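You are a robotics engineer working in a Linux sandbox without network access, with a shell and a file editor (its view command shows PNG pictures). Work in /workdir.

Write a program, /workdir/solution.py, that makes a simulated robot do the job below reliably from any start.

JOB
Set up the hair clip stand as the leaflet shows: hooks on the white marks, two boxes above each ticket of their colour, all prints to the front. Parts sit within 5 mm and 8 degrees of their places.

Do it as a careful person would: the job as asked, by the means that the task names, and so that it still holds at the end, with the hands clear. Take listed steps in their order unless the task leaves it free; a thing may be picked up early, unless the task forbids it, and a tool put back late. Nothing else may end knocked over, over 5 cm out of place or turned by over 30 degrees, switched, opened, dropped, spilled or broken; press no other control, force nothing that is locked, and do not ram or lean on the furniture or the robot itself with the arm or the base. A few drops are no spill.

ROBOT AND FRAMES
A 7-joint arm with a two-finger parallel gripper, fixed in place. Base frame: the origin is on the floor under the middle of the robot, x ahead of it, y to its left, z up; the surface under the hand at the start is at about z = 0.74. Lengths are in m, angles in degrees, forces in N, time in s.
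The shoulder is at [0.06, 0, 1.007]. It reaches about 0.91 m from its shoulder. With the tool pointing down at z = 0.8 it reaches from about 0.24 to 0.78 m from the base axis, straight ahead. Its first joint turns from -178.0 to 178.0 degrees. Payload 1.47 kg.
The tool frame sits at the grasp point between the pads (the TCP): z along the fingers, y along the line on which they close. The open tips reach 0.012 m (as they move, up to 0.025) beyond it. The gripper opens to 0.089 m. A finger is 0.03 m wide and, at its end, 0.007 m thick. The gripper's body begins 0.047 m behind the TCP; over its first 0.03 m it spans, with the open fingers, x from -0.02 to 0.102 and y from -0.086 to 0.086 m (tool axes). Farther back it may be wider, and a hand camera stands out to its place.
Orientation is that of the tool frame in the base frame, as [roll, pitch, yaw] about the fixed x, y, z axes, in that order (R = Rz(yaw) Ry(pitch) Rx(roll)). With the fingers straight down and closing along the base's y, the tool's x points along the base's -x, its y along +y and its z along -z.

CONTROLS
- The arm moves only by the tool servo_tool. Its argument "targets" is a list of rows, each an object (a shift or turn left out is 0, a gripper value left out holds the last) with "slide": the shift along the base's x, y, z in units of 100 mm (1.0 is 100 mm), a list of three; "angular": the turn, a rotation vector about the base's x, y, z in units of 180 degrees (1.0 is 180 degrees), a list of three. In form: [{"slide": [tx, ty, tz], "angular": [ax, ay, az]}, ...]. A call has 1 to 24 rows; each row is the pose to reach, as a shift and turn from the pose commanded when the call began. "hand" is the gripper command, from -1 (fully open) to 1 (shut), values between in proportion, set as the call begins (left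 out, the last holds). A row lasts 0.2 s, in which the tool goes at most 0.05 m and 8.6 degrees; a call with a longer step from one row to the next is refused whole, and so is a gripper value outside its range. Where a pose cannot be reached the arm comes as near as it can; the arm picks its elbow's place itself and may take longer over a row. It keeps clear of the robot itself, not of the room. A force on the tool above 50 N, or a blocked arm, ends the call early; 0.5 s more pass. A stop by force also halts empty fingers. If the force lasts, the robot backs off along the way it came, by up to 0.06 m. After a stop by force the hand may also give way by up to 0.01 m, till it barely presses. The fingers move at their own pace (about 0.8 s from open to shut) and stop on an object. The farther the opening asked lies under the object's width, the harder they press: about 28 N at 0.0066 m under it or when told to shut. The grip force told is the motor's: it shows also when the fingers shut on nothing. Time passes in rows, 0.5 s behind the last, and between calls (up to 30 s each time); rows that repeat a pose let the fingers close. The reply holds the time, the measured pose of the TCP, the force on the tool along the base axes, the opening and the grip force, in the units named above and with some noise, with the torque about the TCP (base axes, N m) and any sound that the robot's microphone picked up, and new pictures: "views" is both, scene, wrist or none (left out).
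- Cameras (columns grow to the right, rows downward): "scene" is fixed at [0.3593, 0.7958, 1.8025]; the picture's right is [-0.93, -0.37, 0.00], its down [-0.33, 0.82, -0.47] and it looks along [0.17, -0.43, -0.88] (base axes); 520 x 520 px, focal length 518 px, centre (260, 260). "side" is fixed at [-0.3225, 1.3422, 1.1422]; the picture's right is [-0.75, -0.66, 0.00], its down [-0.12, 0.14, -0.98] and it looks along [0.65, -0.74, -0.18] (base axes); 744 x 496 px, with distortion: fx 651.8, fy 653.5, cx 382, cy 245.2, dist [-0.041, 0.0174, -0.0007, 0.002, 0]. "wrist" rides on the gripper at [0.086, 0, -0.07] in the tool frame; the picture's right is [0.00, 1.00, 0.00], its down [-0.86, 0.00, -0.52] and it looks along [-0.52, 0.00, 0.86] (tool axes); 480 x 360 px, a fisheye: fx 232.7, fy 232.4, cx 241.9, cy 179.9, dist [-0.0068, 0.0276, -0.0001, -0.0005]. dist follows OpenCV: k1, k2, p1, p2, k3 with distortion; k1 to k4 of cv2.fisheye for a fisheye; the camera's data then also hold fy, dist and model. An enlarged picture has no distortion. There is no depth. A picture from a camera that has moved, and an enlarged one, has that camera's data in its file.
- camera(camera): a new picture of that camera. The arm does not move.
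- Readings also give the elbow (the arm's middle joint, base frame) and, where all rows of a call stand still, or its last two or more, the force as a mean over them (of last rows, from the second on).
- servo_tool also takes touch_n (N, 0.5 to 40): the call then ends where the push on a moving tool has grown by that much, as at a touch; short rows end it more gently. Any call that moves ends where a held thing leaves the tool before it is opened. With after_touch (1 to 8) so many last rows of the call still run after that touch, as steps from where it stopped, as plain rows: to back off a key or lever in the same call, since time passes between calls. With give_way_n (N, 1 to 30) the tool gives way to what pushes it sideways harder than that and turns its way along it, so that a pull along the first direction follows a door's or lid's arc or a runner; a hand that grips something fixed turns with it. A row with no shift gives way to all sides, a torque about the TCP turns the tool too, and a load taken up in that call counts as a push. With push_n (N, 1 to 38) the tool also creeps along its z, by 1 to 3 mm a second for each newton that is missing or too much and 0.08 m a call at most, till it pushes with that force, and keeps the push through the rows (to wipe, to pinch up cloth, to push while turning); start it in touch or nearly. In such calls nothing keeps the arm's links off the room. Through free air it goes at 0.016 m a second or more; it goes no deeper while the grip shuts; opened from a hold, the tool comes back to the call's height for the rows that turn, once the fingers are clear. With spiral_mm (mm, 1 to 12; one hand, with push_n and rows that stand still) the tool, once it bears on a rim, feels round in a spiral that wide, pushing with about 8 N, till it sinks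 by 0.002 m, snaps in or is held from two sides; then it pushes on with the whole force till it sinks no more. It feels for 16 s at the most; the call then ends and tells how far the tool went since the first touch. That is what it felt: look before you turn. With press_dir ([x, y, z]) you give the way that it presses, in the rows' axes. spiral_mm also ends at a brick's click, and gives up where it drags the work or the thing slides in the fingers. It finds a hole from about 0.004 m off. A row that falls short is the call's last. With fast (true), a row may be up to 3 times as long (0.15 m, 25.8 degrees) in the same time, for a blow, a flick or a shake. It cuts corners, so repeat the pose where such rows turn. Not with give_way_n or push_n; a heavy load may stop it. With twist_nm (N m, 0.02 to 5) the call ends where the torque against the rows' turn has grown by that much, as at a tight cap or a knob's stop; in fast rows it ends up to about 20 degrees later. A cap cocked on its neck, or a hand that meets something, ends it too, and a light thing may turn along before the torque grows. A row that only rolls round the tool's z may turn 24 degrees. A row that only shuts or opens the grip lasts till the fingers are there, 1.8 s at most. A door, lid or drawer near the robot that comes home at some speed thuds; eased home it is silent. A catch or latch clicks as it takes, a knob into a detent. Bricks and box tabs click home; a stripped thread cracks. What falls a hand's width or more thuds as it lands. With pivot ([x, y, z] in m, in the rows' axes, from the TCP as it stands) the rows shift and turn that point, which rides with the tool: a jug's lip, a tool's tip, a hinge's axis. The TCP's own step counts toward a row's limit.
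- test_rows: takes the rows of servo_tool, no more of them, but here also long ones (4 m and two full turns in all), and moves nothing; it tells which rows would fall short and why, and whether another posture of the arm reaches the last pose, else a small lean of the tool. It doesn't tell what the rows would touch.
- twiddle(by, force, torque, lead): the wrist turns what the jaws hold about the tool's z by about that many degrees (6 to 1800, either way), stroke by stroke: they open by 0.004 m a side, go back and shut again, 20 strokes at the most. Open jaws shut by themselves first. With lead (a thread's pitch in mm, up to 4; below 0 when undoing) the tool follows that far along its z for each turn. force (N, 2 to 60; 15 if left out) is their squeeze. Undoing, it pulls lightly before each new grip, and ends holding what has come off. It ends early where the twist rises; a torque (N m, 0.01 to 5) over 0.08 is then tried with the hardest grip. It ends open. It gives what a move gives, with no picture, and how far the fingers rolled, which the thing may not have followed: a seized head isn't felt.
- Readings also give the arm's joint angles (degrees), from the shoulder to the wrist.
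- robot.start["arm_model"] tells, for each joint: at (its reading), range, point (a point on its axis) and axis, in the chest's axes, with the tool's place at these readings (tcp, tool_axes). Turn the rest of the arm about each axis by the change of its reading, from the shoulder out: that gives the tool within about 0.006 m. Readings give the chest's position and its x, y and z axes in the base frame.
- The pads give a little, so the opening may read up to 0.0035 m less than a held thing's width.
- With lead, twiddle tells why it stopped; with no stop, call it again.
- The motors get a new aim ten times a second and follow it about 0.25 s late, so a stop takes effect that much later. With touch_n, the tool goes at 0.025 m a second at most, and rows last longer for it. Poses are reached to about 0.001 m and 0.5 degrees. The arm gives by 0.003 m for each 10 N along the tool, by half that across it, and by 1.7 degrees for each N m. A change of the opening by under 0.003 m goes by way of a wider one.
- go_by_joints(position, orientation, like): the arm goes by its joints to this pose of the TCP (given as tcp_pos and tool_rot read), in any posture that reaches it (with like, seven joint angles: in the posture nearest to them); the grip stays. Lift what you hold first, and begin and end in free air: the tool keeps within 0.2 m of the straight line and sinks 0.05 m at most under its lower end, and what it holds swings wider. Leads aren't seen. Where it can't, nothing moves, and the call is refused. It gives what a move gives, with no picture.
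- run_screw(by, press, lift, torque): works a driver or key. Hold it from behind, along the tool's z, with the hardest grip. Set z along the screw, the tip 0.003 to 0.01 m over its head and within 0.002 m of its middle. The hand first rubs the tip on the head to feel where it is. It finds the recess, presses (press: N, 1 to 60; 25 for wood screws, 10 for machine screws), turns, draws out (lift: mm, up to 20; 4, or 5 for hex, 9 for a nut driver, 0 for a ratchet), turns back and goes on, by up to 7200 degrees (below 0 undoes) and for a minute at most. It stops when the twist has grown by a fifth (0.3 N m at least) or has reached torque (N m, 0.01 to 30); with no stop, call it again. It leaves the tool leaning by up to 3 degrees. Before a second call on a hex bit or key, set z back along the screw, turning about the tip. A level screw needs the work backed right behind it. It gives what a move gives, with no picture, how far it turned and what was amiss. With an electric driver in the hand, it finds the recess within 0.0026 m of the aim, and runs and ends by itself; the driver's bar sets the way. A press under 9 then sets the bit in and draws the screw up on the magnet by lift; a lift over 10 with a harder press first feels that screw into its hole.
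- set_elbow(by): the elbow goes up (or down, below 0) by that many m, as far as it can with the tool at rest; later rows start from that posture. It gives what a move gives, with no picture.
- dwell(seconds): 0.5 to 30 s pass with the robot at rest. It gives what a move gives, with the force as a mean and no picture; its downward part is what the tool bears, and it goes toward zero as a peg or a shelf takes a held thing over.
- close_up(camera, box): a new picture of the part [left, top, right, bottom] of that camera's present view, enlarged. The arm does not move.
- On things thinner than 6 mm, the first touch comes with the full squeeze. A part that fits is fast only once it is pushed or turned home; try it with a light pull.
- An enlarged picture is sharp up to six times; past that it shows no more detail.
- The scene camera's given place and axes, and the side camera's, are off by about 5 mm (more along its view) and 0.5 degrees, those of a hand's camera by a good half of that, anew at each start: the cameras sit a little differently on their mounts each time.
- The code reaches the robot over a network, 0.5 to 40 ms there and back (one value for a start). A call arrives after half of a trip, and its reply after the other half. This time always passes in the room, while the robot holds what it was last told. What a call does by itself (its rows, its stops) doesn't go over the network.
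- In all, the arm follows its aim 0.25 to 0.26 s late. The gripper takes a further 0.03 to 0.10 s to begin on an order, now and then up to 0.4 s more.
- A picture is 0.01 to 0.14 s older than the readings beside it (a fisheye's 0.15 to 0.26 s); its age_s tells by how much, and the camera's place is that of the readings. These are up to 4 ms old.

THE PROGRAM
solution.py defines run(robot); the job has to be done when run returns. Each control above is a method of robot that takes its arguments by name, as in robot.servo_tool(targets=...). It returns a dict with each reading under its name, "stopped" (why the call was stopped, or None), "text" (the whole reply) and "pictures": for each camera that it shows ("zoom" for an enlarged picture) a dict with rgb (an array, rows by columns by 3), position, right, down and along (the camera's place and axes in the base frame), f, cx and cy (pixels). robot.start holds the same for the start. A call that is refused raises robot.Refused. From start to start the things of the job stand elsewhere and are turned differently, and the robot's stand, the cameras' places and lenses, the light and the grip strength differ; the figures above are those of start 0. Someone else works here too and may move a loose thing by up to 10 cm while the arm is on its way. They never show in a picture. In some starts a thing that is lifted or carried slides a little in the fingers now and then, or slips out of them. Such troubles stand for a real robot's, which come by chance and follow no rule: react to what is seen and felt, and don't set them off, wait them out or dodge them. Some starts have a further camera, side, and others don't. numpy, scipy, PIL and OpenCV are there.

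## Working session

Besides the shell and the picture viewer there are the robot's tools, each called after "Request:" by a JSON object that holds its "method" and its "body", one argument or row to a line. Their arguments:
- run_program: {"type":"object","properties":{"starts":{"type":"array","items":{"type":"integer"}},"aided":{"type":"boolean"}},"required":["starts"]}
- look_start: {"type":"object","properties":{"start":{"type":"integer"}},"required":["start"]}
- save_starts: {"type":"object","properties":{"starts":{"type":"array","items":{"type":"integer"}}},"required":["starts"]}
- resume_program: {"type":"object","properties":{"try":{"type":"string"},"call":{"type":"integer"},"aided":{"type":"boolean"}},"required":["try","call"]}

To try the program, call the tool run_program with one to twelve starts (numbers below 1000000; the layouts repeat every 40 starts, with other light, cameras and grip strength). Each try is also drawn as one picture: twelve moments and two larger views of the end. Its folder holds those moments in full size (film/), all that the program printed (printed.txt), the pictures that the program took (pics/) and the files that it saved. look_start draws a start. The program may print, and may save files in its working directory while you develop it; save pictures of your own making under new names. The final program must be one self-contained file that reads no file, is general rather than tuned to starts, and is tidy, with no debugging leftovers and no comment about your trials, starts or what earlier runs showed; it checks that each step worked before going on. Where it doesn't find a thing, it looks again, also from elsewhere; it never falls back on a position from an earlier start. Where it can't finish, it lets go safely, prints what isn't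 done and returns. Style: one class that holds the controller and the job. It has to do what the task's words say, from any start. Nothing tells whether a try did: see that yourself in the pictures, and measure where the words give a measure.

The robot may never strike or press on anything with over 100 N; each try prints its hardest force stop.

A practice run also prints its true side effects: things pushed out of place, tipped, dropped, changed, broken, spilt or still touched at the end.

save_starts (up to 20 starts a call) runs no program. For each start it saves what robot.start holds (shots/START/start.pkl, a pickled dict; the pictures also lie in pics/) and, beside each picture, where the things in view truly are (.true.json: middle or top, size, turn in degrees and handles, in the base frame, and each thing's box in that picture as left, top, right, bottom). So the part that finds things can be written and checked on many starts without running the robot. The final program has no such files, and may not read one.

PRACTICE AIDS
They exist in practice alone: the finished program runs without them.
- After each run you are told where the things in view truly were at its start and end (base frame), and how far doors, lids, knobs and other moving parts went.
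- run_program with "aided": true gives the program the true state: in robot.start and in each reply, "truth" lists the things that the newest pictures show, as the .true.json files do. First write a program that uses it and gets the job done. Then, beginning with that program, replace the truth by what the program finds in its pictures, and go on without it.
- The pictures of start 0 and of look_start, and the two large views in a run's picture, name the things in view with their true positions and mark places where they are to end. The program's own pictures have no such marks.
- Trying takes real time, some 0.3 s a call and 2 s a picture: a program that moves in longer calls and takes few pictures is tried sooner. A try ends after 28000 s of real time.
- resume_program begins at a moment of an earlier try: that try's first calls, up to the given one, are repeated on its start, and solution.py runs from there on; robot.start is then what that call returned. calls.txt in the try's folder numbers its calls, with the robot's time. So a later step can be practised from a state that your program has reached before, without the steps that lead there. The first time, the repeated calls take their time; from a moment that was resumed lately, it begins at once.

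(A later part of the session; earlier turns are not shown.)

```bash
cd /workdir; cat src/g_job.py
```

```text
# ---------------------------------------------------------------- the controller and the job

class HairClipStand:
    """Drives the arm, keeps track of the parts on the table, and does the leaflet's steps.

    A step that goes wrong raises an error, and is tried again from a new look.
    """

    def __init__(self, robot):
        self.robot, self.arm = robot, read_arm(robot.start)
        self.note(robot.start)
        self.aim = self.tool
        self.camera_on_tool = invert(self.tool) @ read_view(robot.start['pictures']['wrist']).given
        self.mount_error = np.eye(4)
        self.table_rgb = self.table = self.bare = self.free_radius = self.stand = None
        self.step = self.in_work = self.held = self.held_width = self.hold = None
        self.parts, self.steps, self.touched_stand = [], [], False

    # ------------------------------------------------------------ moving

    def note(self, reply):
        self.tool = shift(*np.multiply(reply['tcp_pos'], 1000)) @ turn('xyz', reply['tool_rot'])
        self.joints, self.opening = np.array(reply['joint angles']), reply['opening'] * 1000
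        return reply

    def moved(self, reply):
        """Takes in a move's readings and makes sure that a held part is still there."""
        self.note(reply)
        if self.held:
            self.held.came_from, self.held.pose = self.held.pose, self.tool @ invert(self.hold)
            if self.opening < 0.5 * self.held_width:
                self.aim, lost, self.held = self.tool, self.held, None
                raise RuntimeError(f'the {lost.kind} slipped out of the fingers')
        return reply['stopped']

    def jump(self, pose, joints, splits=3):
        """Goes to a pose in free air by the joints, which also ends closest to it; if refused, in shorter moves."""
        try:
            reply = self.robot.go_by_joints(
                position=list(pose[:3, 3] / 1000), like=list(joints),
                orientation=list(Rotation.from_matrix(pose[:3, :3]).as_euler('xyz', degrees=True)))
        except self.robot.Refused as refusal:
            if not splits:
                raise RuntimeError(f'a move was refused: {refusal}') from refusal
            halfway = (self.joints + joints) / 2
            self.jump(forward(self.arm, halfway[None])[0][0], halfway, splits - 1)
            return self.jump(pose, joints, splits - 1)
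        self.aim = pose
        if self.moved(reply) or difference(self.tool, pose)[0] > 6:
            self.aim = self.tool
            raise RuntimeError('a move through free air was stopped')

    def slide(self, poses, touch=None, pace=15.0, **options):
        """Follows straight lines through the poses; with touch (N), tells whether a touch ended it."""
        start, path = self.aim, [self.aim]
        for pose in poses:
            distance, angle = difference(path[-1], pose)
            count, origin = max(1, int(np.ceil(max(distance / pace, angle / 5)))), path[-1]
            path += [blend(origin, pose, k / count) for k in range(1, count + 1)]
        rows = [{'slide': list((pose[:3, 3] - start[:3, 3]) / 100),
                 'angular': list(to_step(pose @ invert(start))[3:] / np.pi)} for pose in path[1:25]]
        reply = self.robot.servo_tool(targets=rows, **options, **({'touch_n': touch} if touch else {}))
        self.aim = path[len(rows)]
        if self.moved(reply):
            passed = [blend(a, b, share) for a, b in zip(path, path[1:]) for share in np.linspace(0, 1, 30)]
            self.aim = min(passed, key=lambda pose: np.linalg.norm(pose[:3, 3] - self.tool[:3, 3]))
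            if not touch:
                raise RuntimeError('the hand met something on its way')
            return True
        return self.slide(path[25:], touch, pace, **options) if len(path) > 25 else False

    def trim(self):
        """Takes out what the arm has left between its aim and its place."""
        for _ in range(2):
            miss = self.aim[:3, 3] - self.tool[:3, 3]
            if not 0.7 < np.linalg.norm(miss) < 5:
                break
            self.moved(self.robot.servo_tool(targets=[{'slide': list(0.8 * miss / 100)}] * 2))

    def line_up(self, pose):
        """Comes to a nearby pose in free air as exactly as the arm can."""
        (joints,), (strain,) = inverse(self.arm, pose[None], self.joints[None])
        if np.isinf(strain) or difference(self.tool, pose)[1] > 20:
            raise RuntimeError('the hand cannot be lined up')
        self.jump(pose, joints)
        self.trim()

    def set_opening(self, opening):
        hand = float(np.clip(1 - opening / 44.5, -1, 1))
        self.note(self.robot.servo_tool(targets=[{}], hand=hand))

    def obstacles(self, *but):
        """The table, which the fingertips may graze, the robot's own column and every part that is not in the hand."""
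        x, y, z = self.arm.shoulder
        room = solids(np.eye(4), [block(-1500, 1500, -1500, 1500, TABLE_Z - 100, TABLE_Z - 1.3),
                                  block(x - 80, x + 80, y - 80, y + 80, TABLE_Z, z + 70)])
        others = [solids(part.pose, part.shape.body) for part in self.parts if part not in (*but, self.held)]
        return tuple(map(np.concatenate, zip(room, *others)))

    def leeway(self, joints):
        """Tool poses for rows of joint angles, and the least gap of hand, load and arm at each."""
        poses, obstacles = forward(self.arm, joints)[0], self.obstacles()
        gaps = np.minimum(clearance(poses, hand_blocks(self.opening), obstacles),
                          arm_clearance(self.arm, joints, obstacles))
        if self.held:
            gaps = np.minimum(gaps, clearance(poses @ invert(self.hold), self.held.shape.body, obstacles))
        return poses, gaps

    def margins_along(self, stops):
        """About the ratio of room left to room needed, all along a way by the joints through these postures."""
        weights = np.array([1, 1, 1, 1, 0.4, 0.4, 0.25]) / 1.2
        joints = np.concatenate([np.linspace(a, b, int(np.abs((b - a) * weights).max()) + 2)
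                                 for a, b in zip(stops, stops[1:])])
        poses, gaps = self.leeway(joints)
        needed = np.full(len(gaps), 35.0)
        for end in (0, -1):
            away = np.linalg.norm(poses[:, :3, 3] - poses[end, :3, 3], axis=1)
            needed = np.minimum(needed, 0.7 * gaps[end] + 0.15 * away)
        return 1 + (gaps - needed) / np.maximum(needed, 3)

    def raised(self, joints, height):
        """A posture with the tool lifted to a height, and drawn in as far as the reach asks."""
        pose = forward(self.arm, joints[None])[0][0]
        inward = unit((self.arm.shoulder - pose[:3, 3]) * [1, 1, 0])
        options = np.array([shift(*inward * pull + [0, 0, max(0, height - pose[2, 3])]) @ pose
                            for pull in (0, 25, 50, 100, 150, 200, 250)])
        found, strain = inverse(self.arm, options, np.tile(joints, (len(options), 1)))
        usable = np.isfinite(strain) & (np.abs(found - joints).max(1) < 90)
        return found[usable.argmax()] if usable.any() else joints

    def clearest(self, ways):
        """The first of the ways that has room enough, else the one that has the most, with its margin."""
        best = None, -np.inf
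        for way in ways:
            best = max(best, (way, self.margins_along(way).min()), key=lambda choice: choice[1])
            if best[1] >= 1:
                break
        return best

    def lead_out(self, joints):
        """A posture near this one, back along the tool or to a side, from which the way up is free."""
        pose = forward(self.arm, joints[None])[0][0]
        offsets = [-distance * pose[:3, 2] for distance in (60, 120, 180)]
        offsets += [apply(turn('z', heading), [distance, 0, 10]) for distance in (60, 130) for heading in range(0, 360, 45)]
        poses = np.array([shift(*offset) @ pose for offset in offsets])
        found, strain = inverse(self.arm, poses, np.tile(joints, (len(poses), 1)))
        stops = [joints, *found[np.isfinite(strain)]]
        return self.clearest([joints, stop, self.raised(stop, TABLE_Z + 380)] for stop in stops)[0][1]

    def ways_between(self, start, end):
        """Ways from one posture to another, from the straight one to ever higher ones."""
        yield [start, end]
        for height in TABLE_Z + np.array([160, 220, 280, 340, 400, 460]):
            up, over = self.raised(start, height), self.raised(end, height)
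            yield from ([start, up, end], [start, over, end], [start, up, over, end])

    def bent(self, way):
        """The way with twice the stops, moved about at random wherever that leaves it more room."""
        way, random, least = np.array(way), np.random.default_rng(0), np.inf
        trial = way = np.insert(way, range(1, len(way)), (way[1:] + way[:-1]) / 2, axis=0)
        low, high = np.maximum(self.arm.limits[:, 0] + 8, [-180] * 3 + [30] + [-180] * 3), self.arm.limits[:, 1] - 8
        for _ in range(400):
            margins = self.margins_along(trial)
            cost = (np.maximum(0, 1 - margins) ** 2).sum() + len(margins) / 200
            if cost < least:
                way, least = trial, cost
                if margins.min() > 0.7:
                    break
            trial, (first, last) = way.copy(), np.sort(random.integers(1, len(way) - 1, 2))
            change = random.normal(size=7) * random.choice([0, 0, 2, 5, 15], 7)
            trial[first:last + 1] = np.clip(trial[first:last + 1] + change, low, high)
        return way

    def way_to(self, joints):
        """A way to a posture and its margin: a plain one, else one that leads out from under things, or a bent one."""
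        ways = list(self.ways_between(self.joints, joints))
        way, margin = self.clearest(ways)
        if margin < 1:
            inner = self.ways_between(self.lead_out(self.joints), self.lead_out(joints))
            ways += [[self.joints, *stops, joints] for stops in inner]
            way, margin = self.clearest([way, *ways[len(ways) // 2:]])
        for plain in (way, ways[-1]):
            if margin < 0.5:
                way, margin = self.clearest([way, self.bent(plain)])
        return way, margin

    def lift_clear(self):
        """Rises gently from between things, as long as that brings nothing nearer."""
        for _ in range(4):
            poses = np.array([shift(z=z) @ self.aim for z in (0, 10, 20)])
            _, gaps = self.leeway(inverse(self.arm, poses, np.tile(self.joints, (3, 1)))[0])
            if gaps[0] > 8 or gaps.min() < gaps[0] - 1 or self.slide(poses[-1:], touch=4):
                break

    def travel(self, pose, joints):
        """Goes to a pose by the lowest way that keeps clear of everything known."""
        self.lift_clear()
        way, margin = self.way_to(joints)
        if margin < 0.3:
            raise RuntimeError('there is no clear way')
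        stops = []
        for a, b in zip(way, way[1:]):
            stops += list(np.linspace(a, b, int(np.ceil(np.abs(b - a)[:6].max() / 75 - 0.01)) + 1)[1:])
        for stop in stops[:-1]:
            self.jump(forward(self.arm, stop[None])[0][0], stop)
        self.jump(pose, joints)

    # ------------------------------------------------------------ looking

    def wrist_view(self, picture):
        view = read_view(picture)
        view.camera, view.tool, view.opening = view.given @ self.mount_error, self.tool, self.opening
        return view

    def look(self):
        """A picture from the hand, once the arm has come to rest."""
        reply = self.robot.servo_tool(targets=[{}], views='wrist')
        self.moved(reply)
        return self.wrist_view(reply['pictures']['wrist'])

    def zoom(self, view, points, margin=12.0):
        """An enlarged picture of the points in the view just taken."""
        pixels, size = project(view, points), np.array(view.rgb.shape[1::-1])
        half = np.clip(np.ptp(pixels, axis=0).max() / 2 + margin, 40, 120)
        centre = np.clip((pixels.min(0) + pixels.max(0)) / 2, half, size - half)
        reply = self.robot.close_up(camera='wrist', box=[float(edge) for edge in np.r_[centre - half, centre + half]])
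        return self.wrist_view(reply['pictures']['zoom'])

    def look_at(self, target, heading, tilt, distance, high=0):
        """Looks at a point from as nearly as it can the given way: heading and tilt of the line of sight.

        The point comes to lie `high` degrees above the middle of the picture, away from the fingers.
        """
        options = list(itertools.product((0, -25, 25, -50, 50, 180), (0, -12, -24, 10), range(0, 360, 45), (1, 1.25)))
        sights = np.array([turn('z', heading + swing) @ turn('y', -tilt - nod) @ DOWN for swing, nod, _, _ in options])
        poses = np.array([shift(*target) @ sight @ turn('z', 90 + roll) @ shift(z=-distance * scale)
                          for sight, (_, _, roll, scale) in zip(sights, options)])
        poses = poses @ turn('x', -high) @ invert(self.camera_on_tool)
        lean = np.degrees(np.arccos(np.clip(-poses[:, 2, 2], -1, 1)))
        costs = (np.degrees(np.arccos(np.clip(sights[:, :3, 2] @ sights[0, :3, 2], -1, 1))) / 6 + lean / 25
                 + [4 * (scale - 1) for *_, scale in options])
        wrists = poses[:, :3, 3] - 150 * poses[:, :3, 2]
        indoors = on_table(wrists, self.table, 70) | (np.linalg.norm((wrists - self.arm.shoulder)[:, :2], axis=1) < 500)
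        poses, costs = poses[indoors & (lean < 65)], costs[indoors & (lean < 65)]
        joints, strain = postures(self.arm, poses)
        costs += strain + np.abs(joints - self.joints).max(1) / 150
        costs[self.leeway(joints)[1] < 25] = np.inf
        if not np.isfinite(costs).any():
            raise RuntimeError('there is no place to look from')
        self.travel(poses[costs.argmin()], joints[costs.argmin()])
        return self.look()

    def heading_of(self, point):
        return np.degrees(np.arctan2(*(point - self.arm.shoulder)[1::-1]))

    def read_colours(self, views, covered=()):
        for view in views:
            if not hasattr(view, 'colours'):
                view.colours = colour_maps(view.rgb, self.table_rgb)
            view.open = open_pixels(view, covered)

    def others(self, part):
        return [other for other in self.parts if other is not part]

    def of_kind(self, *kinds):
        return [part for part in self.parts if part.kind in kinds]

    def loose(self, kind, colour):
        return [part for part in self.of_kind(kind) if part.colour == colour and not part.mounted]

    def look_closely(self, part):
        """A picture of a part from where the hand is, and an enlarged one."""
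        view = self.look()
        return [view, self.zoom(view, apply(part.pose, part.shape.points))]

    def look_around(self, target, distance, tilt=22, swings=(70, 180, -70)):
        """Pictures of a place from several sides, which differ with each try at a step."""
        heading, high = self.heading_of(target) + (25 * (self.step.tries % 3 - 1) if self.step else 0), 12 * bool(self.step)
< truncated lines 279-692 >
...t.kind}')
        miss = (invert(self.aim) @ self.tool)[:3, 3] * [1, 0, 1]
        part.lay, lift = part.pose, self.lift_for(part)
        self.held, self.held_width, self.hold = part, plan.width, plan.hold @ shift(*miss)
        self.slide([shift(z=lift) @ self.aim], pace=12)

    def carry(self, route, above=0.0):
        """Takes the held part to the beginning of a route or, where there is room, to a height above that."""
        (cost,), (joints,) = self.rate_route(self.held, self.hold[None], self.held_width, route)
        if not np.isfinite(cost):
            raise RuntimeError(f'the {self.held.kind} cannot be placed as it is held')
        pose = route[0] @ self.hold
        higher = self.raised(joints, pose[2, 3] + above)
        (over,), (gap,) = self.leeway(higher[None])
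        self.travel(*(over, higher) if above and gap > 20 else (pose, joints))

    def measure_held(self):
        """Finds out whether the held part has slid or turned between the pads; returns the pictures."""
        part, across, views = self.held, self.tool[:3, 1], self.look_closely(self.held)
        level = unit(np.cross(across, [0, 0, 1]) + 1e-3 * self.tool[:3, 0])
        axes = np.transpose([level, across, np.cross(level, across)])
        fits = []
        for drop, part.pose in [(drop, shift(z=-drop) @ part.pose) for drop in DROPS[part.kind]]:
            fit_edges([part], views, HELD[part.kind], self.others(part), axes=axes)
            fits.append((part.support - drop / 200, part.pose))
            if part.support > 0.72:
                break
        merit, part.pose = max(fits, key=lambda fit: fit[0])
        if merit < 0.5 and not self.refit(part, views, SLIPPED[part.kind], 0.45, axes=axes, reaches=WIDE_REACHES):
            raise RuntimeError(f'the {part.kind} has shifted too far in the fingers')
        self.hold = invert(part.pose) @ self.tool
        return views

    def bring(self, step):
        """Takes the held part to the stand in two stages, looking at both after each."""
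        for _ in range(3):
            self.carry(route_for(step, self.stand), above=130)
            views = self.measure_held()[:1]
            if self.turn_to_print(self.held, views):
                self.hold = invert(self.held.pose) @ self.tool
                continue
            if self.refit(self.stand, views, LEVEL):
                self.carry(route_for(step, self.stand))
                if self.refit(self.stand, self.measure_held(), LEVEL):
                    return
            self.find_stand()
        raise RuntimeError('the stand could not be measured')

    def insert(self, route):
        """Takes the held part along a route into its place, feeling to the sides if it catches."""
        kind = self.held.kind
        for nudge in NUDGES[kind]:
            poses = [shift(*route[-1][:3, :3] @ nudge) @ pose @ self.hold for pose in route]
            if kind == 'box':
                poses[3:] = [pose @ self.hold for pose in route[3:]]
            self.line_up(poses[1])
            self.slide(poses[2:-1] + [shift(z=-1.5) @ poses[-1]], touch=4 if kind == 'box' else 7, pace=5)
            if difference(self.tool, poses[-1])[0] < NEAR_ENOUGH[kind]:
                return
            self.slide(poses[1:2], pace=5)
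        self.slide(poses[:1], pace=5)
        raise RuntimeError(f'the {kind} did not go in')

    def release(self):
        self.held = None
        self.set_opening(self.held_width + 2 * RELEASE_GAP)
        self.slide([self.aim @ shift(z=-BACK_OFF)], pace=12)

    def set_down(self, route):
        """Lowers the held part at the end of a route, till it rests or the fingers all but touch, and lets go."""
        self.carry(route)
        self.line_up(route[1] @ self.hold)
        pose = route[-1] @ self.hold
        room, = clearance([pose], hand_blocks(self.held_width + 2 * RELEASE_GAP), self.obstacles())
        self.slide([shift(z=-min(room - 1, 2 * SET_DOWN_GAP)) @ pose], touch=4, pace=5)
        self.release()

    def put_aside(self):
        """Sets the held part down wherever that can be done as it is held."""
        for route in self.resting_routes(self.held):
            if np.isfinite(self.rate_route(self.held, self.hold[None], self.held_width, route)[0][0]):
                return self.set_down(route)
        raise RuntimeError(f'there is no place to set the {self.held.kind} down')

    def let_go(self):
        """Lowers the held part where it is till it rests on something, and opens the hand."""
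        self.slide([shift(z=TABLE_Z - self.aim[2, 3]) @ self.aim], touch=3, pace=8)
        self.release()

    def drag(self, part):
        """Draws a part that cannot be gripped as it lies out into the open, with the shut fingertips pressed on it."""
        plan = self.plan_drag(part)
        if not plan:
            raise RuntimeError(f'there is no way to get at the {part.kind}')
        self.set_opening(0)
        self.travel(plan.pose @ shift(z=-BACK_OFF), plan.joints)
        if self.slide([plan.pose], touch=4) or not self.slide([shift(z=-2.5 * PRESS_GAP) @ plan.pose], touch=2, pace=3):
            raise RuntimeError(f'the {part.kind} is not where it was')
        self.slide([self.aim] * 3 + [shift(*plan.move) @ self.aim], pace=8, push_n=3, press_dir=[0, 0, -1])
        self.aim, part.pose = self.tool, shift(*plan.move) @ part.pose
        end = shift(*plan.move) @ plan.pose
        self.slide([end, end @ shift(z=-BACK_OFF)], touch=6)

    def regrip(self, part, route):
        """Moves a part that cannot be taken along the route as it lies to where it can, or else is easiest to grip."""
        start, options, choices = part.pose, list(self.pick_options(part, spare=True)), []
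        asides = (aside for aside in self.resting_routes(part) if options and self.plan(part, aside, options))
        for aside in itertools.islice(asides, 16):
            part.pose = shift(z=-SET_DOWN_GAP) @ aside[-1]
            further = list(self.pick_options(part))
            helps = further and any(self.plan(part, route @ symmetry, further) for symmetry in SYMMETRIES[part.kind])
            part.pose = start
            choices.append((np.inf if helps else sum(len(batch.chosen) for batch in further), aside))
            if helps:
                break
        if not choices:
            return self.drag(part)
        _, aside = max(choices, key=lambda choice: choice[0])
        self.pick(part, aside, spare=True)
        self.set_down(aside)

    # ------------------------------------------------------------ the job

    def choose(self, step, route):
        """The loose part to use for a step: one that went astray, else the easiest to take."""
        parts, choices = self.loose(step.kind, step.colour), []
        for part in [part for part in parts if part.astray and step.tries < 5] or parts:
            for part.pose in [part.pose @ symmetry for symmetry in SYMMETRIES[part.kind]]:
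                choices.append((getattr(self.plan(part, route), 'cost', np.inf), -part.pose[2, 2], part, part.pose))
        if not choices:
            step.tries += 2
            raise RuntimeError(f'no {step.kind} was found')
        *_, part, part.pose = min(choices, key=lambda choice: choice[:2])
        return part

    def choose_swing(self, step):
        """Where the arm hardly reaches a rod, has the box threaded on swung outward, with the hand leaning."""
        grips, costs = GRIPS['box'][0], {}
        for step.swing in both_ways(0, 4, 8, 12, 16):
            rated, _ = self.rate_route(None, grips.holds, grips.width, route_for(step, self.stand))
            costs[step.swing] = np.sort(rated + grips.costs)[5] + abs(step.swing) / 4
            if costs[0] < 5:
                break
        step.swing = min(costs, key=costs.get)

    def mount(self, step):
        """Fetches a loose part for a step and puts it in its place."""
        if step.kind == 'box':
            self.choose_swing(step)
        route = route_for(step, self.stand)
        for _ in range(5):
            self.search(step)
            part = self.in_work = self.choose(step, route)
            if self.plan(part, route):
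                break
            self.regrip(part, route)
            self.forget_part()
        else:
            raise RuntimeError(f'the {step.kind} could not be set right')
        self.pick(part, route)
        self.bring(step)
        # From here on, even a part that slips may drop into its place; the inspection will tell.
        part.mounted, step.part, self.touched_stand = True, part, True
        self.insert(route_for(step, self.stand))
        self.release()

    def adjust(self, step):
        """Shifts a part that is on the stand, but not quite in its place."""
        part, seat, self.touched_stand = step.part, self.stand.pose @ seat_of(step, self.stand), True
        if part.kind != 'box' and misfit(step, self.stand)[1] > 4:
            part.mounted, part.astray, step.part = False, True, None
            return self.mount(step)
        if part.kind == 'hook':
            seat = shift(*seat[:3, 3] - part.pose[:3, 3]) @ part.pose
        route = [shift(z=3) @ seat, seat]
        self.in_work = part
        self.pick(part, route)
        try:
            self.slide(route[:1] @ self.hold, touch=7, pace=4)
            self.trim()
            self.slide(route[1:] @ self.hold, touch=7, pace=4)
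        finally:
            self.release()

    def locate_mounted(self, step, views):
        """Fits a step's part to the views, and tells whether it is on the stand."""
        part, fits = step.part, []
        for number, part.pose in enumerate(likely_poses(step, self.stand)):
            fit_edges([part], views, MOUNTED[part.kind], self.others(part), axes=self.stand.pose[:3, :3],
                      reaches=(4, 3, 2, 1.5, 1, 1))
            if number == 0 and part.support > 0.75:
                return True
            colour = colour_support(views[::2], part, self.parts) - 0.6 if part.kind == 'box' else 0
            if all(apart(part, other, 12) for other in self.of_kind(part.kind) if other is not part):
                fits.append((part.support + colour - 0.01 * number, part.pose))
        merit, part.pose = max(fits, key=lambda fit: fit[0], default=(0, part.pose))
        return merit > 0.55 or (part.kind != 'box' and self.refit(part, views, PLAY, 0.64, axes=self.stand.pose[:3, :3]))

    def inspect(self):
        """Measures what is on the stand, and strikes out the steps whose part is gone.

        Hooks and boxes show best from the stand's ends, the bar and the sign from its front.
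        """
        hooked = any(step.part for step in self.steps if step.kind == 'hook')
        steps = [step for step in self.steps if step.part and not (step.kind == 'bar' and hooked)]
        for _ in range(2):
            target, views = apply(self.stand.pose, [0, np.mean(ROWS), 150]), []
            swings = [0, 90, 180] if any(step.kind in ('bar', 'sign') for step in steps) else [0, 180]
            for swing in swings[::1 if (self.tool[:3, 3] - target) @ self.stand.pose[:3, 0] < 0 else -1]:
                views.append(self.look_at(target, yaw_of(self.stand.pose) + swing, 36, 280))
                views.append(self.zoom(views[-1], apply(self.stand.pose, INSPECTED)))
            if self.refit(self.stand, views, LEVEL):
                break
            self.find_stand()
        else:
            raise RuntimeError('the stand could not be measured')
        self.read_colours(views[::2])
        for step in steps:
            if (step.base and not step.base.part) or not self.locate_mounted(step, views):
                print(f'the {step.name} is not on the stand')
                self.parts.remove(step.part)
                step.part, step.trail, step.pointed = None, [middle_of(step.part)], self.stand.pose[:3, 0]
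        self.touched_stand = False
        if hooked and not any(step.part for step in self.steps if step.kind == 'hook'):
            self.inspect()

    def forget_part(self):
        """Notes where the part in work was last, or was being carried, so that it is looked for there."""
        part, self.in_work = self.in_work, None
        ends = middle_of(part), apply(part.came_from, part.shape.middle)
        self.step.trail = list(np.linspace(*ends, 2 + int(np.linalg.norm(np.subtract(*ends)) / 250)))
        self.step.pointed = part.pose[:3, 0]
        self.parts.remove(part)

    def free_hand(self):
        """Gets the hand empty and away from the part in work."""
        if self.held:
            self.held.mounted, self.step.part = False, None
            self.put_aside()
        elif self.in_work:
            self.set_opening(max(self.opening, 30))
            self.slide([self.aim @ shift(z=-BACK_OFF)], touch=6)

    def recover(self):
        """Frees the hand after a mishap; a loose part that was in work has to be found anew."""
        for action in (self.free_hand, self.free_hand, self.let_go):
            try:
                action()
            except Exception as trouble:
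                print(trouble)
            if not self.held:
                break
        if self.in_work and not self.in_work.mounted and not self.held:
            self.forget_part()

    def attempt(self, action, *arguments):
        """Does an action, and clears up after it if it goes wrong."""
        try:
            action(*arguments)
        except Exception as trouble:
            print(trouble)
            self.recover()
        self.in_work = None

    def next_step(self):
        """The first step that needs work and has tries left; none once a part cannot be mounted."""
        for step in self.steps:
            if not step.part:
                return step if step.tries < 6 else None
            along, up, turned = misfit(step, self.stand)
            hemmed = any(other.part for other in self.steps if step in (other.base, other.behind))
            askew = turned > 6.5 if step.kind == 'box' else up > 4
            slid = step.kind in ('hook', 'box') and abs(along) > (3.5 if hemmed else 2.2)
            if step.tries < 6 and (askew or slid):
                return step

    def run(self):
        for radius, height in SWEEPS:
            if not self.steps:
                self.attempt(self.survey, radius, height)
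        while not self.held and self.next_step():
            self.step = self.next_step()
            self.step.tries += 1
            self.attempt(self.adjust if self.step.part else self.mount, self.step)
            if self.touched_stand or self.step.tries > 2:
                self.attempt(self.inspect)
        self.report()

    def report(self):
        if not self.steps:
            print('Nothing is done: the stand was not found.')
        for step in self.steps:
            along, up, turned = misfit(step, self.stand) if step.part else [np.inf] * 3
            if np.hypot(along, up) > 5 or turned > 8:
                print(f'Not done: the {step.name} is not in its place.')
```

```bash
cd /workdir; sed -n 276,500p src/g_job.py
```

```text
    def look_around(self, target, distance, tilt=22, swings=(70, 180, -70)):
        """Pictures of a place from several sides, which differ with each try at a step."""
        heading, high = self.heading_of(target) + (25 * (self.step.tries % 3 - 1) if self.step else 0), 12 * bool(self.step)
        return [self.look_at(target, heading + swing, tilt, distance, high) for swing in swings]

    def refit(self, part, views, slack, least=0.55, **options):
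        """Fits a part to the views, and tells whether it is about where it was taken to be."""
        before = part.pose
        fit_edges([part], views, slack, self.others(part), **options)
        if part.support < least:
            part.pose = before
        elif part is self.stand:
            pose, part.pose = part.pose, before
            self.shift_stand(pose)
        return part.support >= least

    def turn_to_print(self, part, views):
        """Turns a part's model round if the views show its print on the other side; tells if it did."""
        wrong = print_evidence(views, part, self.parts) < -0.06
        if wrong:
            part.pose = part.pose @ turn('z', 180)
        return wrong

    # ------------------------------------------------------------ finding the parts

    def find(self, views, kind, colour=None, wanted=1, centre=None, radius=None):
        """The best few places of a kind of part, over the whole table or, from close views, about a centre."""
        close = centre is not None and kind in HOLDERS
        if centre is None:
            centre, radius = (self.table.min(0) + self.table.max(0)) / 2, np.ptp(self.table, axis=0).max() / 2
        taken = [part for part in self.parts if HOLDERS.get(kind) != part.kind and HOLDERS.get(part.kind) != kind
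                 and not part.mounted and part is not self.held]

        def allowed(places):
            free = on_table(places, self.table, -40 if kind == 'leaflet' else -10)
            return free & (distance_to(places + [0, 0, 5], bodies_of(taken)).min(-1) > 4) if taken else free

        found = [part for rest in RESTS.get(kind, [np.eye(4)])
                 for part in candidates(views, kind, colour, rest, centre, radius, allowed, 2 + 2 * wanted)]
        for part in found:
            fit_edges([part], views, LOOSE if close else STANDING, self.parts if close else self.of_kind('stand'))
        best = []
        for part in sorted(found, key=lambda part: -part.score - part.support):
            least_support, least_merit, least_seen = (*SURE[kind], LEAST_SEEN) if close else (0, 0.9, 0)
            sure = part.support > least_support and part.score + part.support > least_merit and part.seen > least_seen
            if sure and all(apart(part, other) for other in best + self.of_kind(kind)):
                best.append(part)
        for part in best[:wanted]:
            if kind in ('box', 'sign', 'leaflet') and part.pose[:2, 1] @ (part.pose[:3, 3] - self.arm.shoulder)[:2] < 0:
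                part.pose = part.pose @ turn('z', 180)
        return best[:wanted]

    def find_fallen(self, views, kind, colour, centre, guesses):
        """The likeliest places of missing parts that rest any way up on the things known, or stick in their holder."""
        scene = Record(table=self.table, parts=self.parts, grounds=self.obstacles(),
                       firm=self.obstacles(*self.of_kind(HOLDERS[kind])))
        found = tumbled(views, kind, colour, centre, scene) + [part for part in guesses if part.colour == colour]
        fitted = []
        for _ in range(3):
            for part in found:
                part.astray = True
                fit_edges([part], views, TUMBLED, self.parts)
            fitted += [part for part in found if part.seen > LEAST_SEEN and part.support > 0.35]
            fitted.sort(key=lambda part: 12 / part.seen - part.support - 0.15 * part.score)
            leaders = [part for part in fitted[:2] if part in found and fitted[0].support < 0.78]
            found = [new_part(kind, part.pose @ change, colour, part.score)
                     for part in leaders for change in look_alikes(kind)]
            found = [part for part in found if resting([part.pose], part.shape, scene, 12)[0]]
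        best = []
        for part in fitted:
            if part.support > (0.45 if resting([part.pose], part.shape, scene, 6.5)[0] else SURE[kind][0] + 0.08):
                best += [part] * all(apart(part, other) for other in best + self.of_kind(kind))
        return best[:self.missing(kind)[colour]]

    def sweep(self, radius, height):
        """Pictures of the whole table from an arc high above it."""
        scene = read_view(self.robot.start['pictures']['scene'])
        green = table_pixels(scene.rgb)
        self.table_rgb = np.median(scene.rgb[green], axis=0)
        rays = np.c_[(np.argwhere(green)[::20, ::-1] - scene.centre) / scene.focal, np.ones(green.sum())[::20]]
        rays = rays @ scene.camera[:3, :3].T
        points = scene.camera[:3, 3] + rays * (TABLE_Z - scene.camera[2, 3]) / rays[:, 2:]
        right, left = np.percentile([self.heading_of(point) for point in points], [2, 98])
        views = []
        for heading in np.linspace(left - 10, right + 10, 5):
            pose = (shift(*self.arm.shoulder[:2]) @ turn('z', heading) @ shift(radius, 0, TABLE_Z + height)
                    @ turn('y', -35) @ turn('z', 180) @ DOWN)
            self.travel(pose, postures(self.arm, [pose])[0][0])
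            views.append(self.look())
        self.table_rgb = np.median(np.concatenate([view.rgb[table_pixels(view.rgb)] for view in views]), axis=0)
        return views

    def survey(self, radius, height):
        """Finds the things on the table, measures the stand, and lists the steps by its tickets."""
        views = self.sweep(radius, height)
        self.parts = []
        self.read_colours(views)
        self.bare, self.free_radius = bare_table(views)
        self.table = cv2.convexHull(self.bare[:, :2].astype(np.float32))[:, 0]
        for kind in ('stand', 'leaflet'):
            self.parts += self.find(views, kind)
            self.read_colours(views, self.parts)
        if not self.of_kind('stand'):
            raise RuntimeError('the stand was not found')
        self.stand, = self.of_kind('stand')
        self.study_stand(views)
        tickets = self.read_tickets()
        for kind in ('carton', 'hook holder', 'sign'):
            self.parts += self.find(views, kind)
        for sign in self.of_kind('sign'):
            self.parts += self.find(views, 'sign holder', centre=middle_of(sign), radius=130)
        for kind in ('bar holder', 'bar'):
            self.parts += self.find(views, kind)
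        for kind in ('box', 'sign', 'hook'):
            for part in self.of_kind(HOLDERS[kind]) or self.of_kind(kind):
                self.take_stock(middle_of(part), kind)
        self.steps = list_steps(tickets, self.remote_marks())

    def remote_marks(self):
        """The marks at which the tip of a hook is all but out of the arm's reach."""
        tips = apply(self.stand.pose @ BAR_SEAT, ROD[-1] + np.outer(MARKS, [1, 0, 0]))
        return np.compress(np.linalg.norm((tips - self.arm.shoulder)[:, :2], axis=1) > 685, MARKS)

    def find_standing(self, views, kind, place, known):
        """Finds the missing parts of a kind that stand upright, even half hidden where they were, and their holder.

        It keeps back and returns those that have turned up elsewhere and may yet lie another way up.
        """
        self.read_colours(views, self.of_kind('stand', 'leaflet'))
        if not self.of_kind(HOLDERS[kind]):
            self.parts += (self.find(views, HOLDERS[kind], centre=place, radius=200)
                           or [part for part in known if part.kind == HOLDERS[kind]])
        known = [part for part in known if part.kind == kind]
        for colour in self.missing(kind):
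            self.parts += self.find(views, kind, colour, self.missing(kind)[colour], place, 200)
        if not self.step:
            return []
        doubtful = [part for part in self.loose(kind, self.step.colour)
                    if all(apart(part, other, 8) for other in known) and part.support < 0.82]
        for part in known:
            if self.missing(kind)[part.colour] and all(apart(part, other) for other in self.of_kind(kind)):
                self.parts += [part] * bool(self.refit(part, views, LOOSE, 0.48))
        self.parts = [part for part in self.parts if part not in doubtful]
        return doubtful

    def take_stock(self, place, kind, likely=True):
        """Looks closely round a place, and there finds anew the loose parts of a kind, and their holder.

        If any are missing, it looks again from lower down, also for parts that have fallen over.
        """
        target, distance = np.r_[place[:2], TABLE_Z + 25], VIEWING[kind] if self.step else min(VIEWING[kind], 310)
        views = self.look_around(target, distance)
        known, fallen, foci = self.parts, [], []
        self.parts = [part for part in known if part.mounted or part.kind not in (kind, HOLDERS[kind])
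                      or np.linalg.norm((middle_of(part) - place)[:2]) > 170]
        while True:
            guesses = fallen + self.find_standing(views, kind, place, known)
            fallen = [part for colour in self.missing(kind)
                      for part in self.find_fallen(views, kind, colour, place, guesses)]
            self.parts += [part for part in fallen if foci and part.support > SURE[kind][0]]
            points = [middle_of(part) for part in fallen if part.support > 0.55 or likely] + [target] * likely
            points = [point for point in points if all(np.linalg.norm(point - focus) > 60 for focus in foci)]
            if not self.missing(kind) or not points or len(foci) == 2:
                break
            foci.append(points[0])
            views = views[:3] + self.look_around(foci[-1], distance, 42, (-90, 0, 90, 180))
        for part in self.of_kind(kind):
            if not part.mounted:
                if kind == 'box' or (part.astray and kind != 'hook'):
                    self.settle(part, views)
                self.turn_to_print(part, views)
                # A falling sign tips over its long edge, so the way it pointed tells its top from its bottom.
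                if kind == 'sign' and part.astray and self.step and part.pose[:3, 0] @ self.step.pointed < 0:
                    part.pose = part.pose @ shift(z=2 * part.shape.middle[2]) @ turn('y', 180)

    def settle(self, part, views):
        """Sets a part that seems to rest on a face level on the ground under it, where the views agree with that."""
        before, middle, ground = part.pose, middle_of(part), TABLE_Z
        for other in self.of_kind(*FLOORS):
            if inside(apply(invert(other.pose), [np.r_[middle[:2], TABLE_Z]]), other.shape.blocks, 3).any():
                ground += FLOORS[other.kind]
        axis = np.abs(before[2, :3]).argmax()
        level = Rotation.align_vectors([[0, 0, np.sign(before[2, axis])]], [before[:3, axis]])[0]
        pose = shift(*middle[:2], ground) @ grounded(part.shape, from_step(np.r_[0, 0, 0, level.as_rotvec()]) @ before)
        if np.ptp(apply(pose, part.shape.points)[:, 2] - apply(before, part.shape.points)[:, 2]) < 14 \
                and abs(apply(pose, part.shape.middle)[2] - middle[2]) < 7:
            support, _ = edge_support(part, views, self.parts)
            part.pose = pose
            if not self.refit(part, views, LEVEL, max(0.5, support - 0.1)):
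                part.pose = before

    def missing(self, kind):
        """How many parts of a kind have yet to be found, by colour."""
        return STOCK[kind] - Counter(part.colour for part in self.of_kind(kind))

    def search(self, step):
        """Looks for a step's part where it may have got lost, then at its holder, the stand and all over the table."""
        likely = step.trail + [middle_of(part) for part in self.of_kind(HOLDERS[step.kind]) + [self.stand]]
        places = [apply(shift(*self.arm.shoulder) @ turn('z', heading), [radius, 0, 0])
                  for radius, stride in ((450, 30), (700, 20)) for heading in range(-180, 180, stride)]
        places = np.array(likely + sorted(places, key=lambda place: np.linalg.norm(place - likely[0]))) * [1, 1, 0]
        for number, place in enumerate(spread_out(places[on_table(places, self.table, -60)], 130)):
            if self.missing(step.kind)[step.colour]:
                self.take_stock(place, step.kind, number < len(likely))

    def find_stand(self):
        """Finds the stand near its last place, and takes what is on it along."""
        stand = self.stand
        views = self.look_around(apply(stand.pose, [0, 0, 70]), 420)
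        self.read_colours(views, self.of_kind('leaflet'))
        known, self.parts = self.parts, self.of_kind('leaflet')
        found = self.find(views, 'stand', centre=middle_of(stand), radius=160)
        self.parts = known
        if not found:
            raise RuntimeError('the stand was not found')
        self.shift_stand(found[0].pose)

    def shift_stand(self, pose):
        change = pose @ invert(self.stand.pose)
        for part in self.parts:
            if part.mounted or part is self.stand:
                part.pose = change @ part.pose

    def study_stand(self, far_views):
        """Measures the stand, and with it the hand camera's true place."""
```

```bash
cd /workdir; sed -n 500,700p src/g_job.py
```

```text
        """Measures the stand, and with it the hand camera's true place."""
        target, front = apply(self.stand.pose, [0, 0, 70]), yaw_of(self.stand.pose) + 90
        swings = sorted((0, 90, 180, 270), key=lambda swing: (self.heading_of(target) - front - swing) % 360)
        views = [self.look_at(target, front + swing, 30, 330) for swing in swings]
        error = fit_edges([self.stand], views + far_views, [10, 10, 1, 0.05, 0.05, 5],
                          mount_slack=[3, 3, 4, 0.4, 0.4, 0.4], reaches=(8, 6, 4, 3, 2, 1.5, 1, 1, 1))
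        if min(edge_support(self.stand, [view], [self.stand])[0] for view in views) < 0.6:
            raise RuntimeError('the stand could not be measured')
        self.mount_error = self.mount_error @ error

    def read_tickets(self):
        """The colour of the ticket under each mark."""
        view = self.look_at(apply(self.stand.pose, [0, -72, 25]), yaw_of(self.stand.pose) + 90, 40, 230)
        self.read_colours([view])
        if not self.refit(self.stand, [view], LEVEL):
            raise RuntimeError('the stand is not where it was')

        def match(x, colour):
            pixels = project(view, apply(self.stand.pose, patch(x - 26, x + 26, -75.3, 24, 31)))
            return sample(view.colours[colour], pixels[None]).mean()

        order = max(itertools.permutations(BOX_COLOURS), key=lambda colours: sum(map(match, MARKS, colours)))
        return dict(zip(MARKS, order))

    # ------------------------------------------------------------ planning a grasp

    def rate(self, poses, hand, obstacles):
        """For rows of tool poses close to each other, a cost by their gaps and strain, and the first postures."""
        gaps = clearance(poses.reshape(-1, 4, 4), hand, obstacles, 8).reshape(poses.shape[:2])
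        costs, first = gap_costs(gaps.min(1) + (GRASP_ERROR if self.held else 0)), np.zeros((len(poses), 7))
        clear = np.isfinite(costs)
        if clear.any():
            first[clear], strain = postures(self.arm, poses[clear, 0])
            for column in range(poses.shape[1]):
                joints, more = inverse(self.arm, poses[clear, column], first[clear])
                usable = (np.abs(joints - first[clear]).max(1) < 60) & (arm_clearance(self.arm, joints, obstacles) > 5)
                strain = np.where(usable, np.maximum(strain, more), np.inf)
            costs[clear] += strain + lean_costs(poses[clear, 0])
        return costs, first

    def rate_route(self, part, holds, width, route):
        """Costs and first postures for taking a part along a route with these holds, and letting go."""
        poses = [pose @ holds for pose in route] + [route[-1] @ holds @ shift(z=-back) for back in (25, BACK_OFF)]
        hand = hand_blocks(width + 2 * RELEASE_GAP, 2 * RELEASE_GAP)
        return self.rate(np.stack(poses, 1), hand, self.obstacles(part))

    def lift_for(self, part):
        """How far a part is first lifted straight up: out of its holder or off its ground, never into what is above."""
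        if part.mounted:
            return 3
        heights = np.arange(10, (LIFTS[part.kind] if part.pose[2, 2] > 0.95 else 50) + 1, 10)
        gaps = clearance([shift(z=z) @ part.pose for z in heights], part.shape.body, self.obstacles(part))
        nearing = (np.diff(gaps) < -1.5) & (gaps[1:] < 15)
        return heights[nearing.argmax() if nearing.any() else -1]

    def pick_options(self, part, spare=False):
        """Batches of the grips with which the hand can go down to a part, close on it alone and lift it."""
        batches, others, lift = [], self.obstacles(part), self.lift_for(part)
        for grips in GRIPS[part.kind] + SPARE_GRIPS[part.kind] * spare:
            picks = part.pose @ grips.reaches
            wrists = np.linalg.norm(picks[:, :3, 3] - 150 * picks[:, :3, 2] - self.arm.shoulder, axis=1)
            least = grips.costs + lean_costs(picks)
            order = np.argsort(least)
            order = order[(picks[order, 2, 2] < -0.3) & (wrists[order] < 750)]
            batches += [(least[order[i]], grips, order[i:i + 150]) for i in range(0, len(order), 150)]
        for least, grips, batch in sorted(batches, key=lambda batch: batch[0]):
            closing = hand_blocks(grips.opening, grips.opening - grips.width)
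            costs = grips.costs[batch] + gap_costs(clearance(part.pose @ grips.reaches[batch], closing, others, 8))
            batch, costs = batch[np.isfinite(costs)], costs[np.isfinite(costs)]
            if not len(batch):
                continue
            picks = part.pose @ grips.reaches[batch]
            stops = [picks @ shift(z=-back) for back in (BACK_OFF, 30, 12, 0)]
            stops += [shift(z=share * lift) @ picks for share in (0.4, 1)]
            more, joints = self.rate(np.stack(stops, 1), hand_blocks(grips.opening), others)
            usable = np.isfinite(more)
            if usable.any():
                yield Record(least=least, grips=grips, chosen=batch[usable], costs=(costs + more)[usable],
                             joints=joints[usable])

    def plan(self, part, route, options=None):
        """The best grip with which the part can be both picked up and taken along the route."""
        best = None
        for batch in options or self.pick_options(part):
            if best and best.cost < batch.least:
                break
            grips = batch.grips
            costs = batch.costs + self.rate_route(part, grips.holds[batch.chosen], grips.width, route)[0]
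            i = costs.argmin()
            if costs[i] < (best.cost if best else np.inf):
                best = Record(cost=costs[i], width=grips.width, opening=grips.opening, joints=batch.joints[i],
                              hold=grips.holds[batch.chosen[i]], reach=grips.reaches[batch.chosen[i]])
        return best

    def resting_routes(self, part):
        """Routes to roomy places nearby for setting a part down: upright if it can be, at last as it is."""
        heights, lay = np.array([60, 25, SET_DOWN_GAP]), part.lay if part is self.held else part.pose
        for place in self.perches(lay) if part.kind == 'sign' else []:
            yield [shift(z=z) @ place for z in heights]
        reach = np.linalg.norm((self.bare - self.arm.shoulder)[:, :2], axis=1)
        usable = (self.free_radius > 15) & (reach > 280) & (reach < 700) & on_table(self.bare, self.table, 50)
        spots, around = self.bare[usable], bodies_of(self.others(part))
        room = distance_to(spots[:, None] + [[0, 0, 20], [0, 0, 150]], around).min((1, 2))
        costs = (np.linalg.norm(spots - middle_of(part), axis=1) / 8 + np.maximum(0, np.abs(reach[usable] - 480) - 100)
                 - np.minimum(room, 120) - np.minimum(self.free_radius[usable], 60))
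        spots = spread_out(spots[np.argsort(costs)], 55)
        for rest in SET_DOWN[part.kind] + [lay]:
            rest = grounded(part.shape, rest)
            places = (shift(*spot) @ turn('z', yaw) @ rest for spot in spots for yaw in range(0, 360, 45))
            roomy = (place for place in places if clearance([place], part.shape.body, around)[0] > 18
                     and on_table(apply(place, part.shape.points), self.table, 25).all())
            for place in itertools.islice(roomy, 56):
                yield [shift(z=z) @ place for z in heights]

    def perches(self, lay):
        """Places for the sign: in its holder, or flat across a raised thing, where a finger can get under its edge."""
        for holder, yaw in itertools.product(self.of_kind('sign holder'), (0, 180)):
            yield holder.pose @ turn('z', yaw) @ RESTS['sign'][0]
        shape = SHAPES['sign']
        flat = grounded(shape, turn('x', np.copysign(90, lay[2, 1])))
        for support in self.of_kind('carton') + self.of_kind('sign holder'):
            _, (length, width, height) = support.shape.blocks[0]
            around = bodies_of([part for part in self.others(support) if part.kind != 'sign'])
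            for along, yaw in itertools.product(both_ways(0, 80), both_ways(90, 60, 120, 40, 140)[::-1]):
                place = support.pose @ turn('z', 90 * (width > length)) @ shift(along, 0, height) @ turn('z', yaw) @ flat
                if clearance([place], shape.body, around)[0] > 6:
                    yield place

    def free_shifts(self, part):
        """Level shifts along which a part can slide and stay on the table, the shortest first."""
        shifts, around = [], bodies_of(self.others(part))
        for heading in range(0, 360, 20):
            line = np.outer(np.arange(0, 161, 5), turn('z', heading)[:3, 0])
            gaps = clearance([shift(x, y, 3) @ part.pose for x, y, _ in line], part.shape.body, around)
            free = np.cumprod(gaps > min(gaps[0], 2) - 1.5) * on_table(middle_of(part) + line, self.table, 40)
            shifts += [line[i] for i in (5, 10, 16, 23, 32) if free[i]]
        return sorted(shifts, key=np.linalg.norm)

    def plan_drag(self, part):
        """Where to press on a part, and the shift that brings it to where it is easy to grip."""
        (tools, costs), hand, start, best = presses(part), hand_blocks(0), part.pose, None
        costs += self.rate(np.stack([tools @ shift(z=-BACK_OFF), tools], 1), hand, self.obstacles())[0]
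        chosen = np.argsort(costs)[:min(200, np.isfinite(costs).sum())]
        tools, costs = tools[chosen], costs[chosen]
        for move in self.free_shifts(part) if len(tools) else []:
            if best and best.cost < 10 + np.linalg.norm(move) / 8:
                break
            stops = [shift(*share * move) @ tools for share in np.linspace(0, 1, 6)]
            stops = [stops[0] @ shift(z=-BACK_OFF), *stops, stops[-1] @ shift(z=-BACK_OFF)]
            more, joints = self.rate(np.stack(stops, 1), hand, self.obstacles(part))
            i = (costs + more).argmin()
            part.pose = shift(*move) @ start
            batch = np.isfinite(more[i]) and next(self.pick_options(part, spare=True), None)
            part.pose = start
            cost = batch.costs.min() + (costs + more)[i] / 2 + np.linalg.norm(move) / 25 if batch else np.inf
            if cost < (best.cost if best else np.inf):
                best = Record(cost=cost, pose=tools[i], joints=joints[i], move=move)
        return best

    # ------------------------------------------------------------ picking and placing

    def hover(self, part, route, spare):
        """Brings the open hand over a part, as a fresh look shows it, and returns the plan for its grasp."""
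        for _ in range(4):
            plan, before = self.plan(part, route, self.pick_options(part, spare)), part.pose
            if not plan:
                raise RuntimeError(f'there is no way to grip the {part.kind}')
            self.set_opening(plan.opening)
            self.travel(part.pose @ plan.reach @ shift(z=-BACK_OFF), plan.joints)
            views = self.look_closely(part)
            seen = self.refit(part, views, LEVEL) or self.refit(part, views, LEVEL, reaches=WIDE_REACHES)
            if part.kind == 'sign':
                # From above the sign shows only its edge, which tells too little of where its ends are.
                seen &= difference(before, part.pose)[0] < 7
                part.pose = part.pose @ shift(x=(invert(part.pose) @ before)[0, 3])
            if not seen:
                raise RuntimeError(f'the {part.kind} is not where it was')
            if difference(before, part.pose)[0] < 5 and (part.mounted or not self.turn_to_print(part, views)):
                return plan
        raise RuntimeError(f'the {part.kind} could not be measured')

    def pick(self, part, route, spare=False):
        """Grips a part in a way that suits the route, and lifts it."""
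        plan = self.hover(part, route, spare)
        pose = part.pose @ plan.reach
        self.line_up(pose @ shift(z=-30))
        if self.slide([pose], touch=5) and difference(self.tool, pose)[0] > 2:
            raise RuntimeError(f'the fingers met something beside the {part.kind}')
        self.trim()
        self.set_opening(0)
        askew = difference(plan.hold, plan.reach)[1] > 1
        if not max(plan.width - 4.5, plan.width / 2) < self.opening < (plan.opening - 4 if askew else plan.width + 3):
            raise RuntimeError(f'the fingers did not close on the {part.kind}')
        miss = (invert(self.aim) @ self.tool)[:3, 3] * [1, 0, 1]
        part.lay, lift = part.pose, self.lift_for(part)
        self.held, self.held_width, self.hold = part, plan.width, plan.hold @ shift(*miss)
        self.slide([shift(z=lift) @ self.aim], pace=12)

    def carry(self, route, above=0.0):
        """Takes the held part to the beginning of a route or, where there is room, to a height above that."""
        (cost,), (joints,) = self.rate_route(self.held, self.hold[None], self.held_width, route)
```

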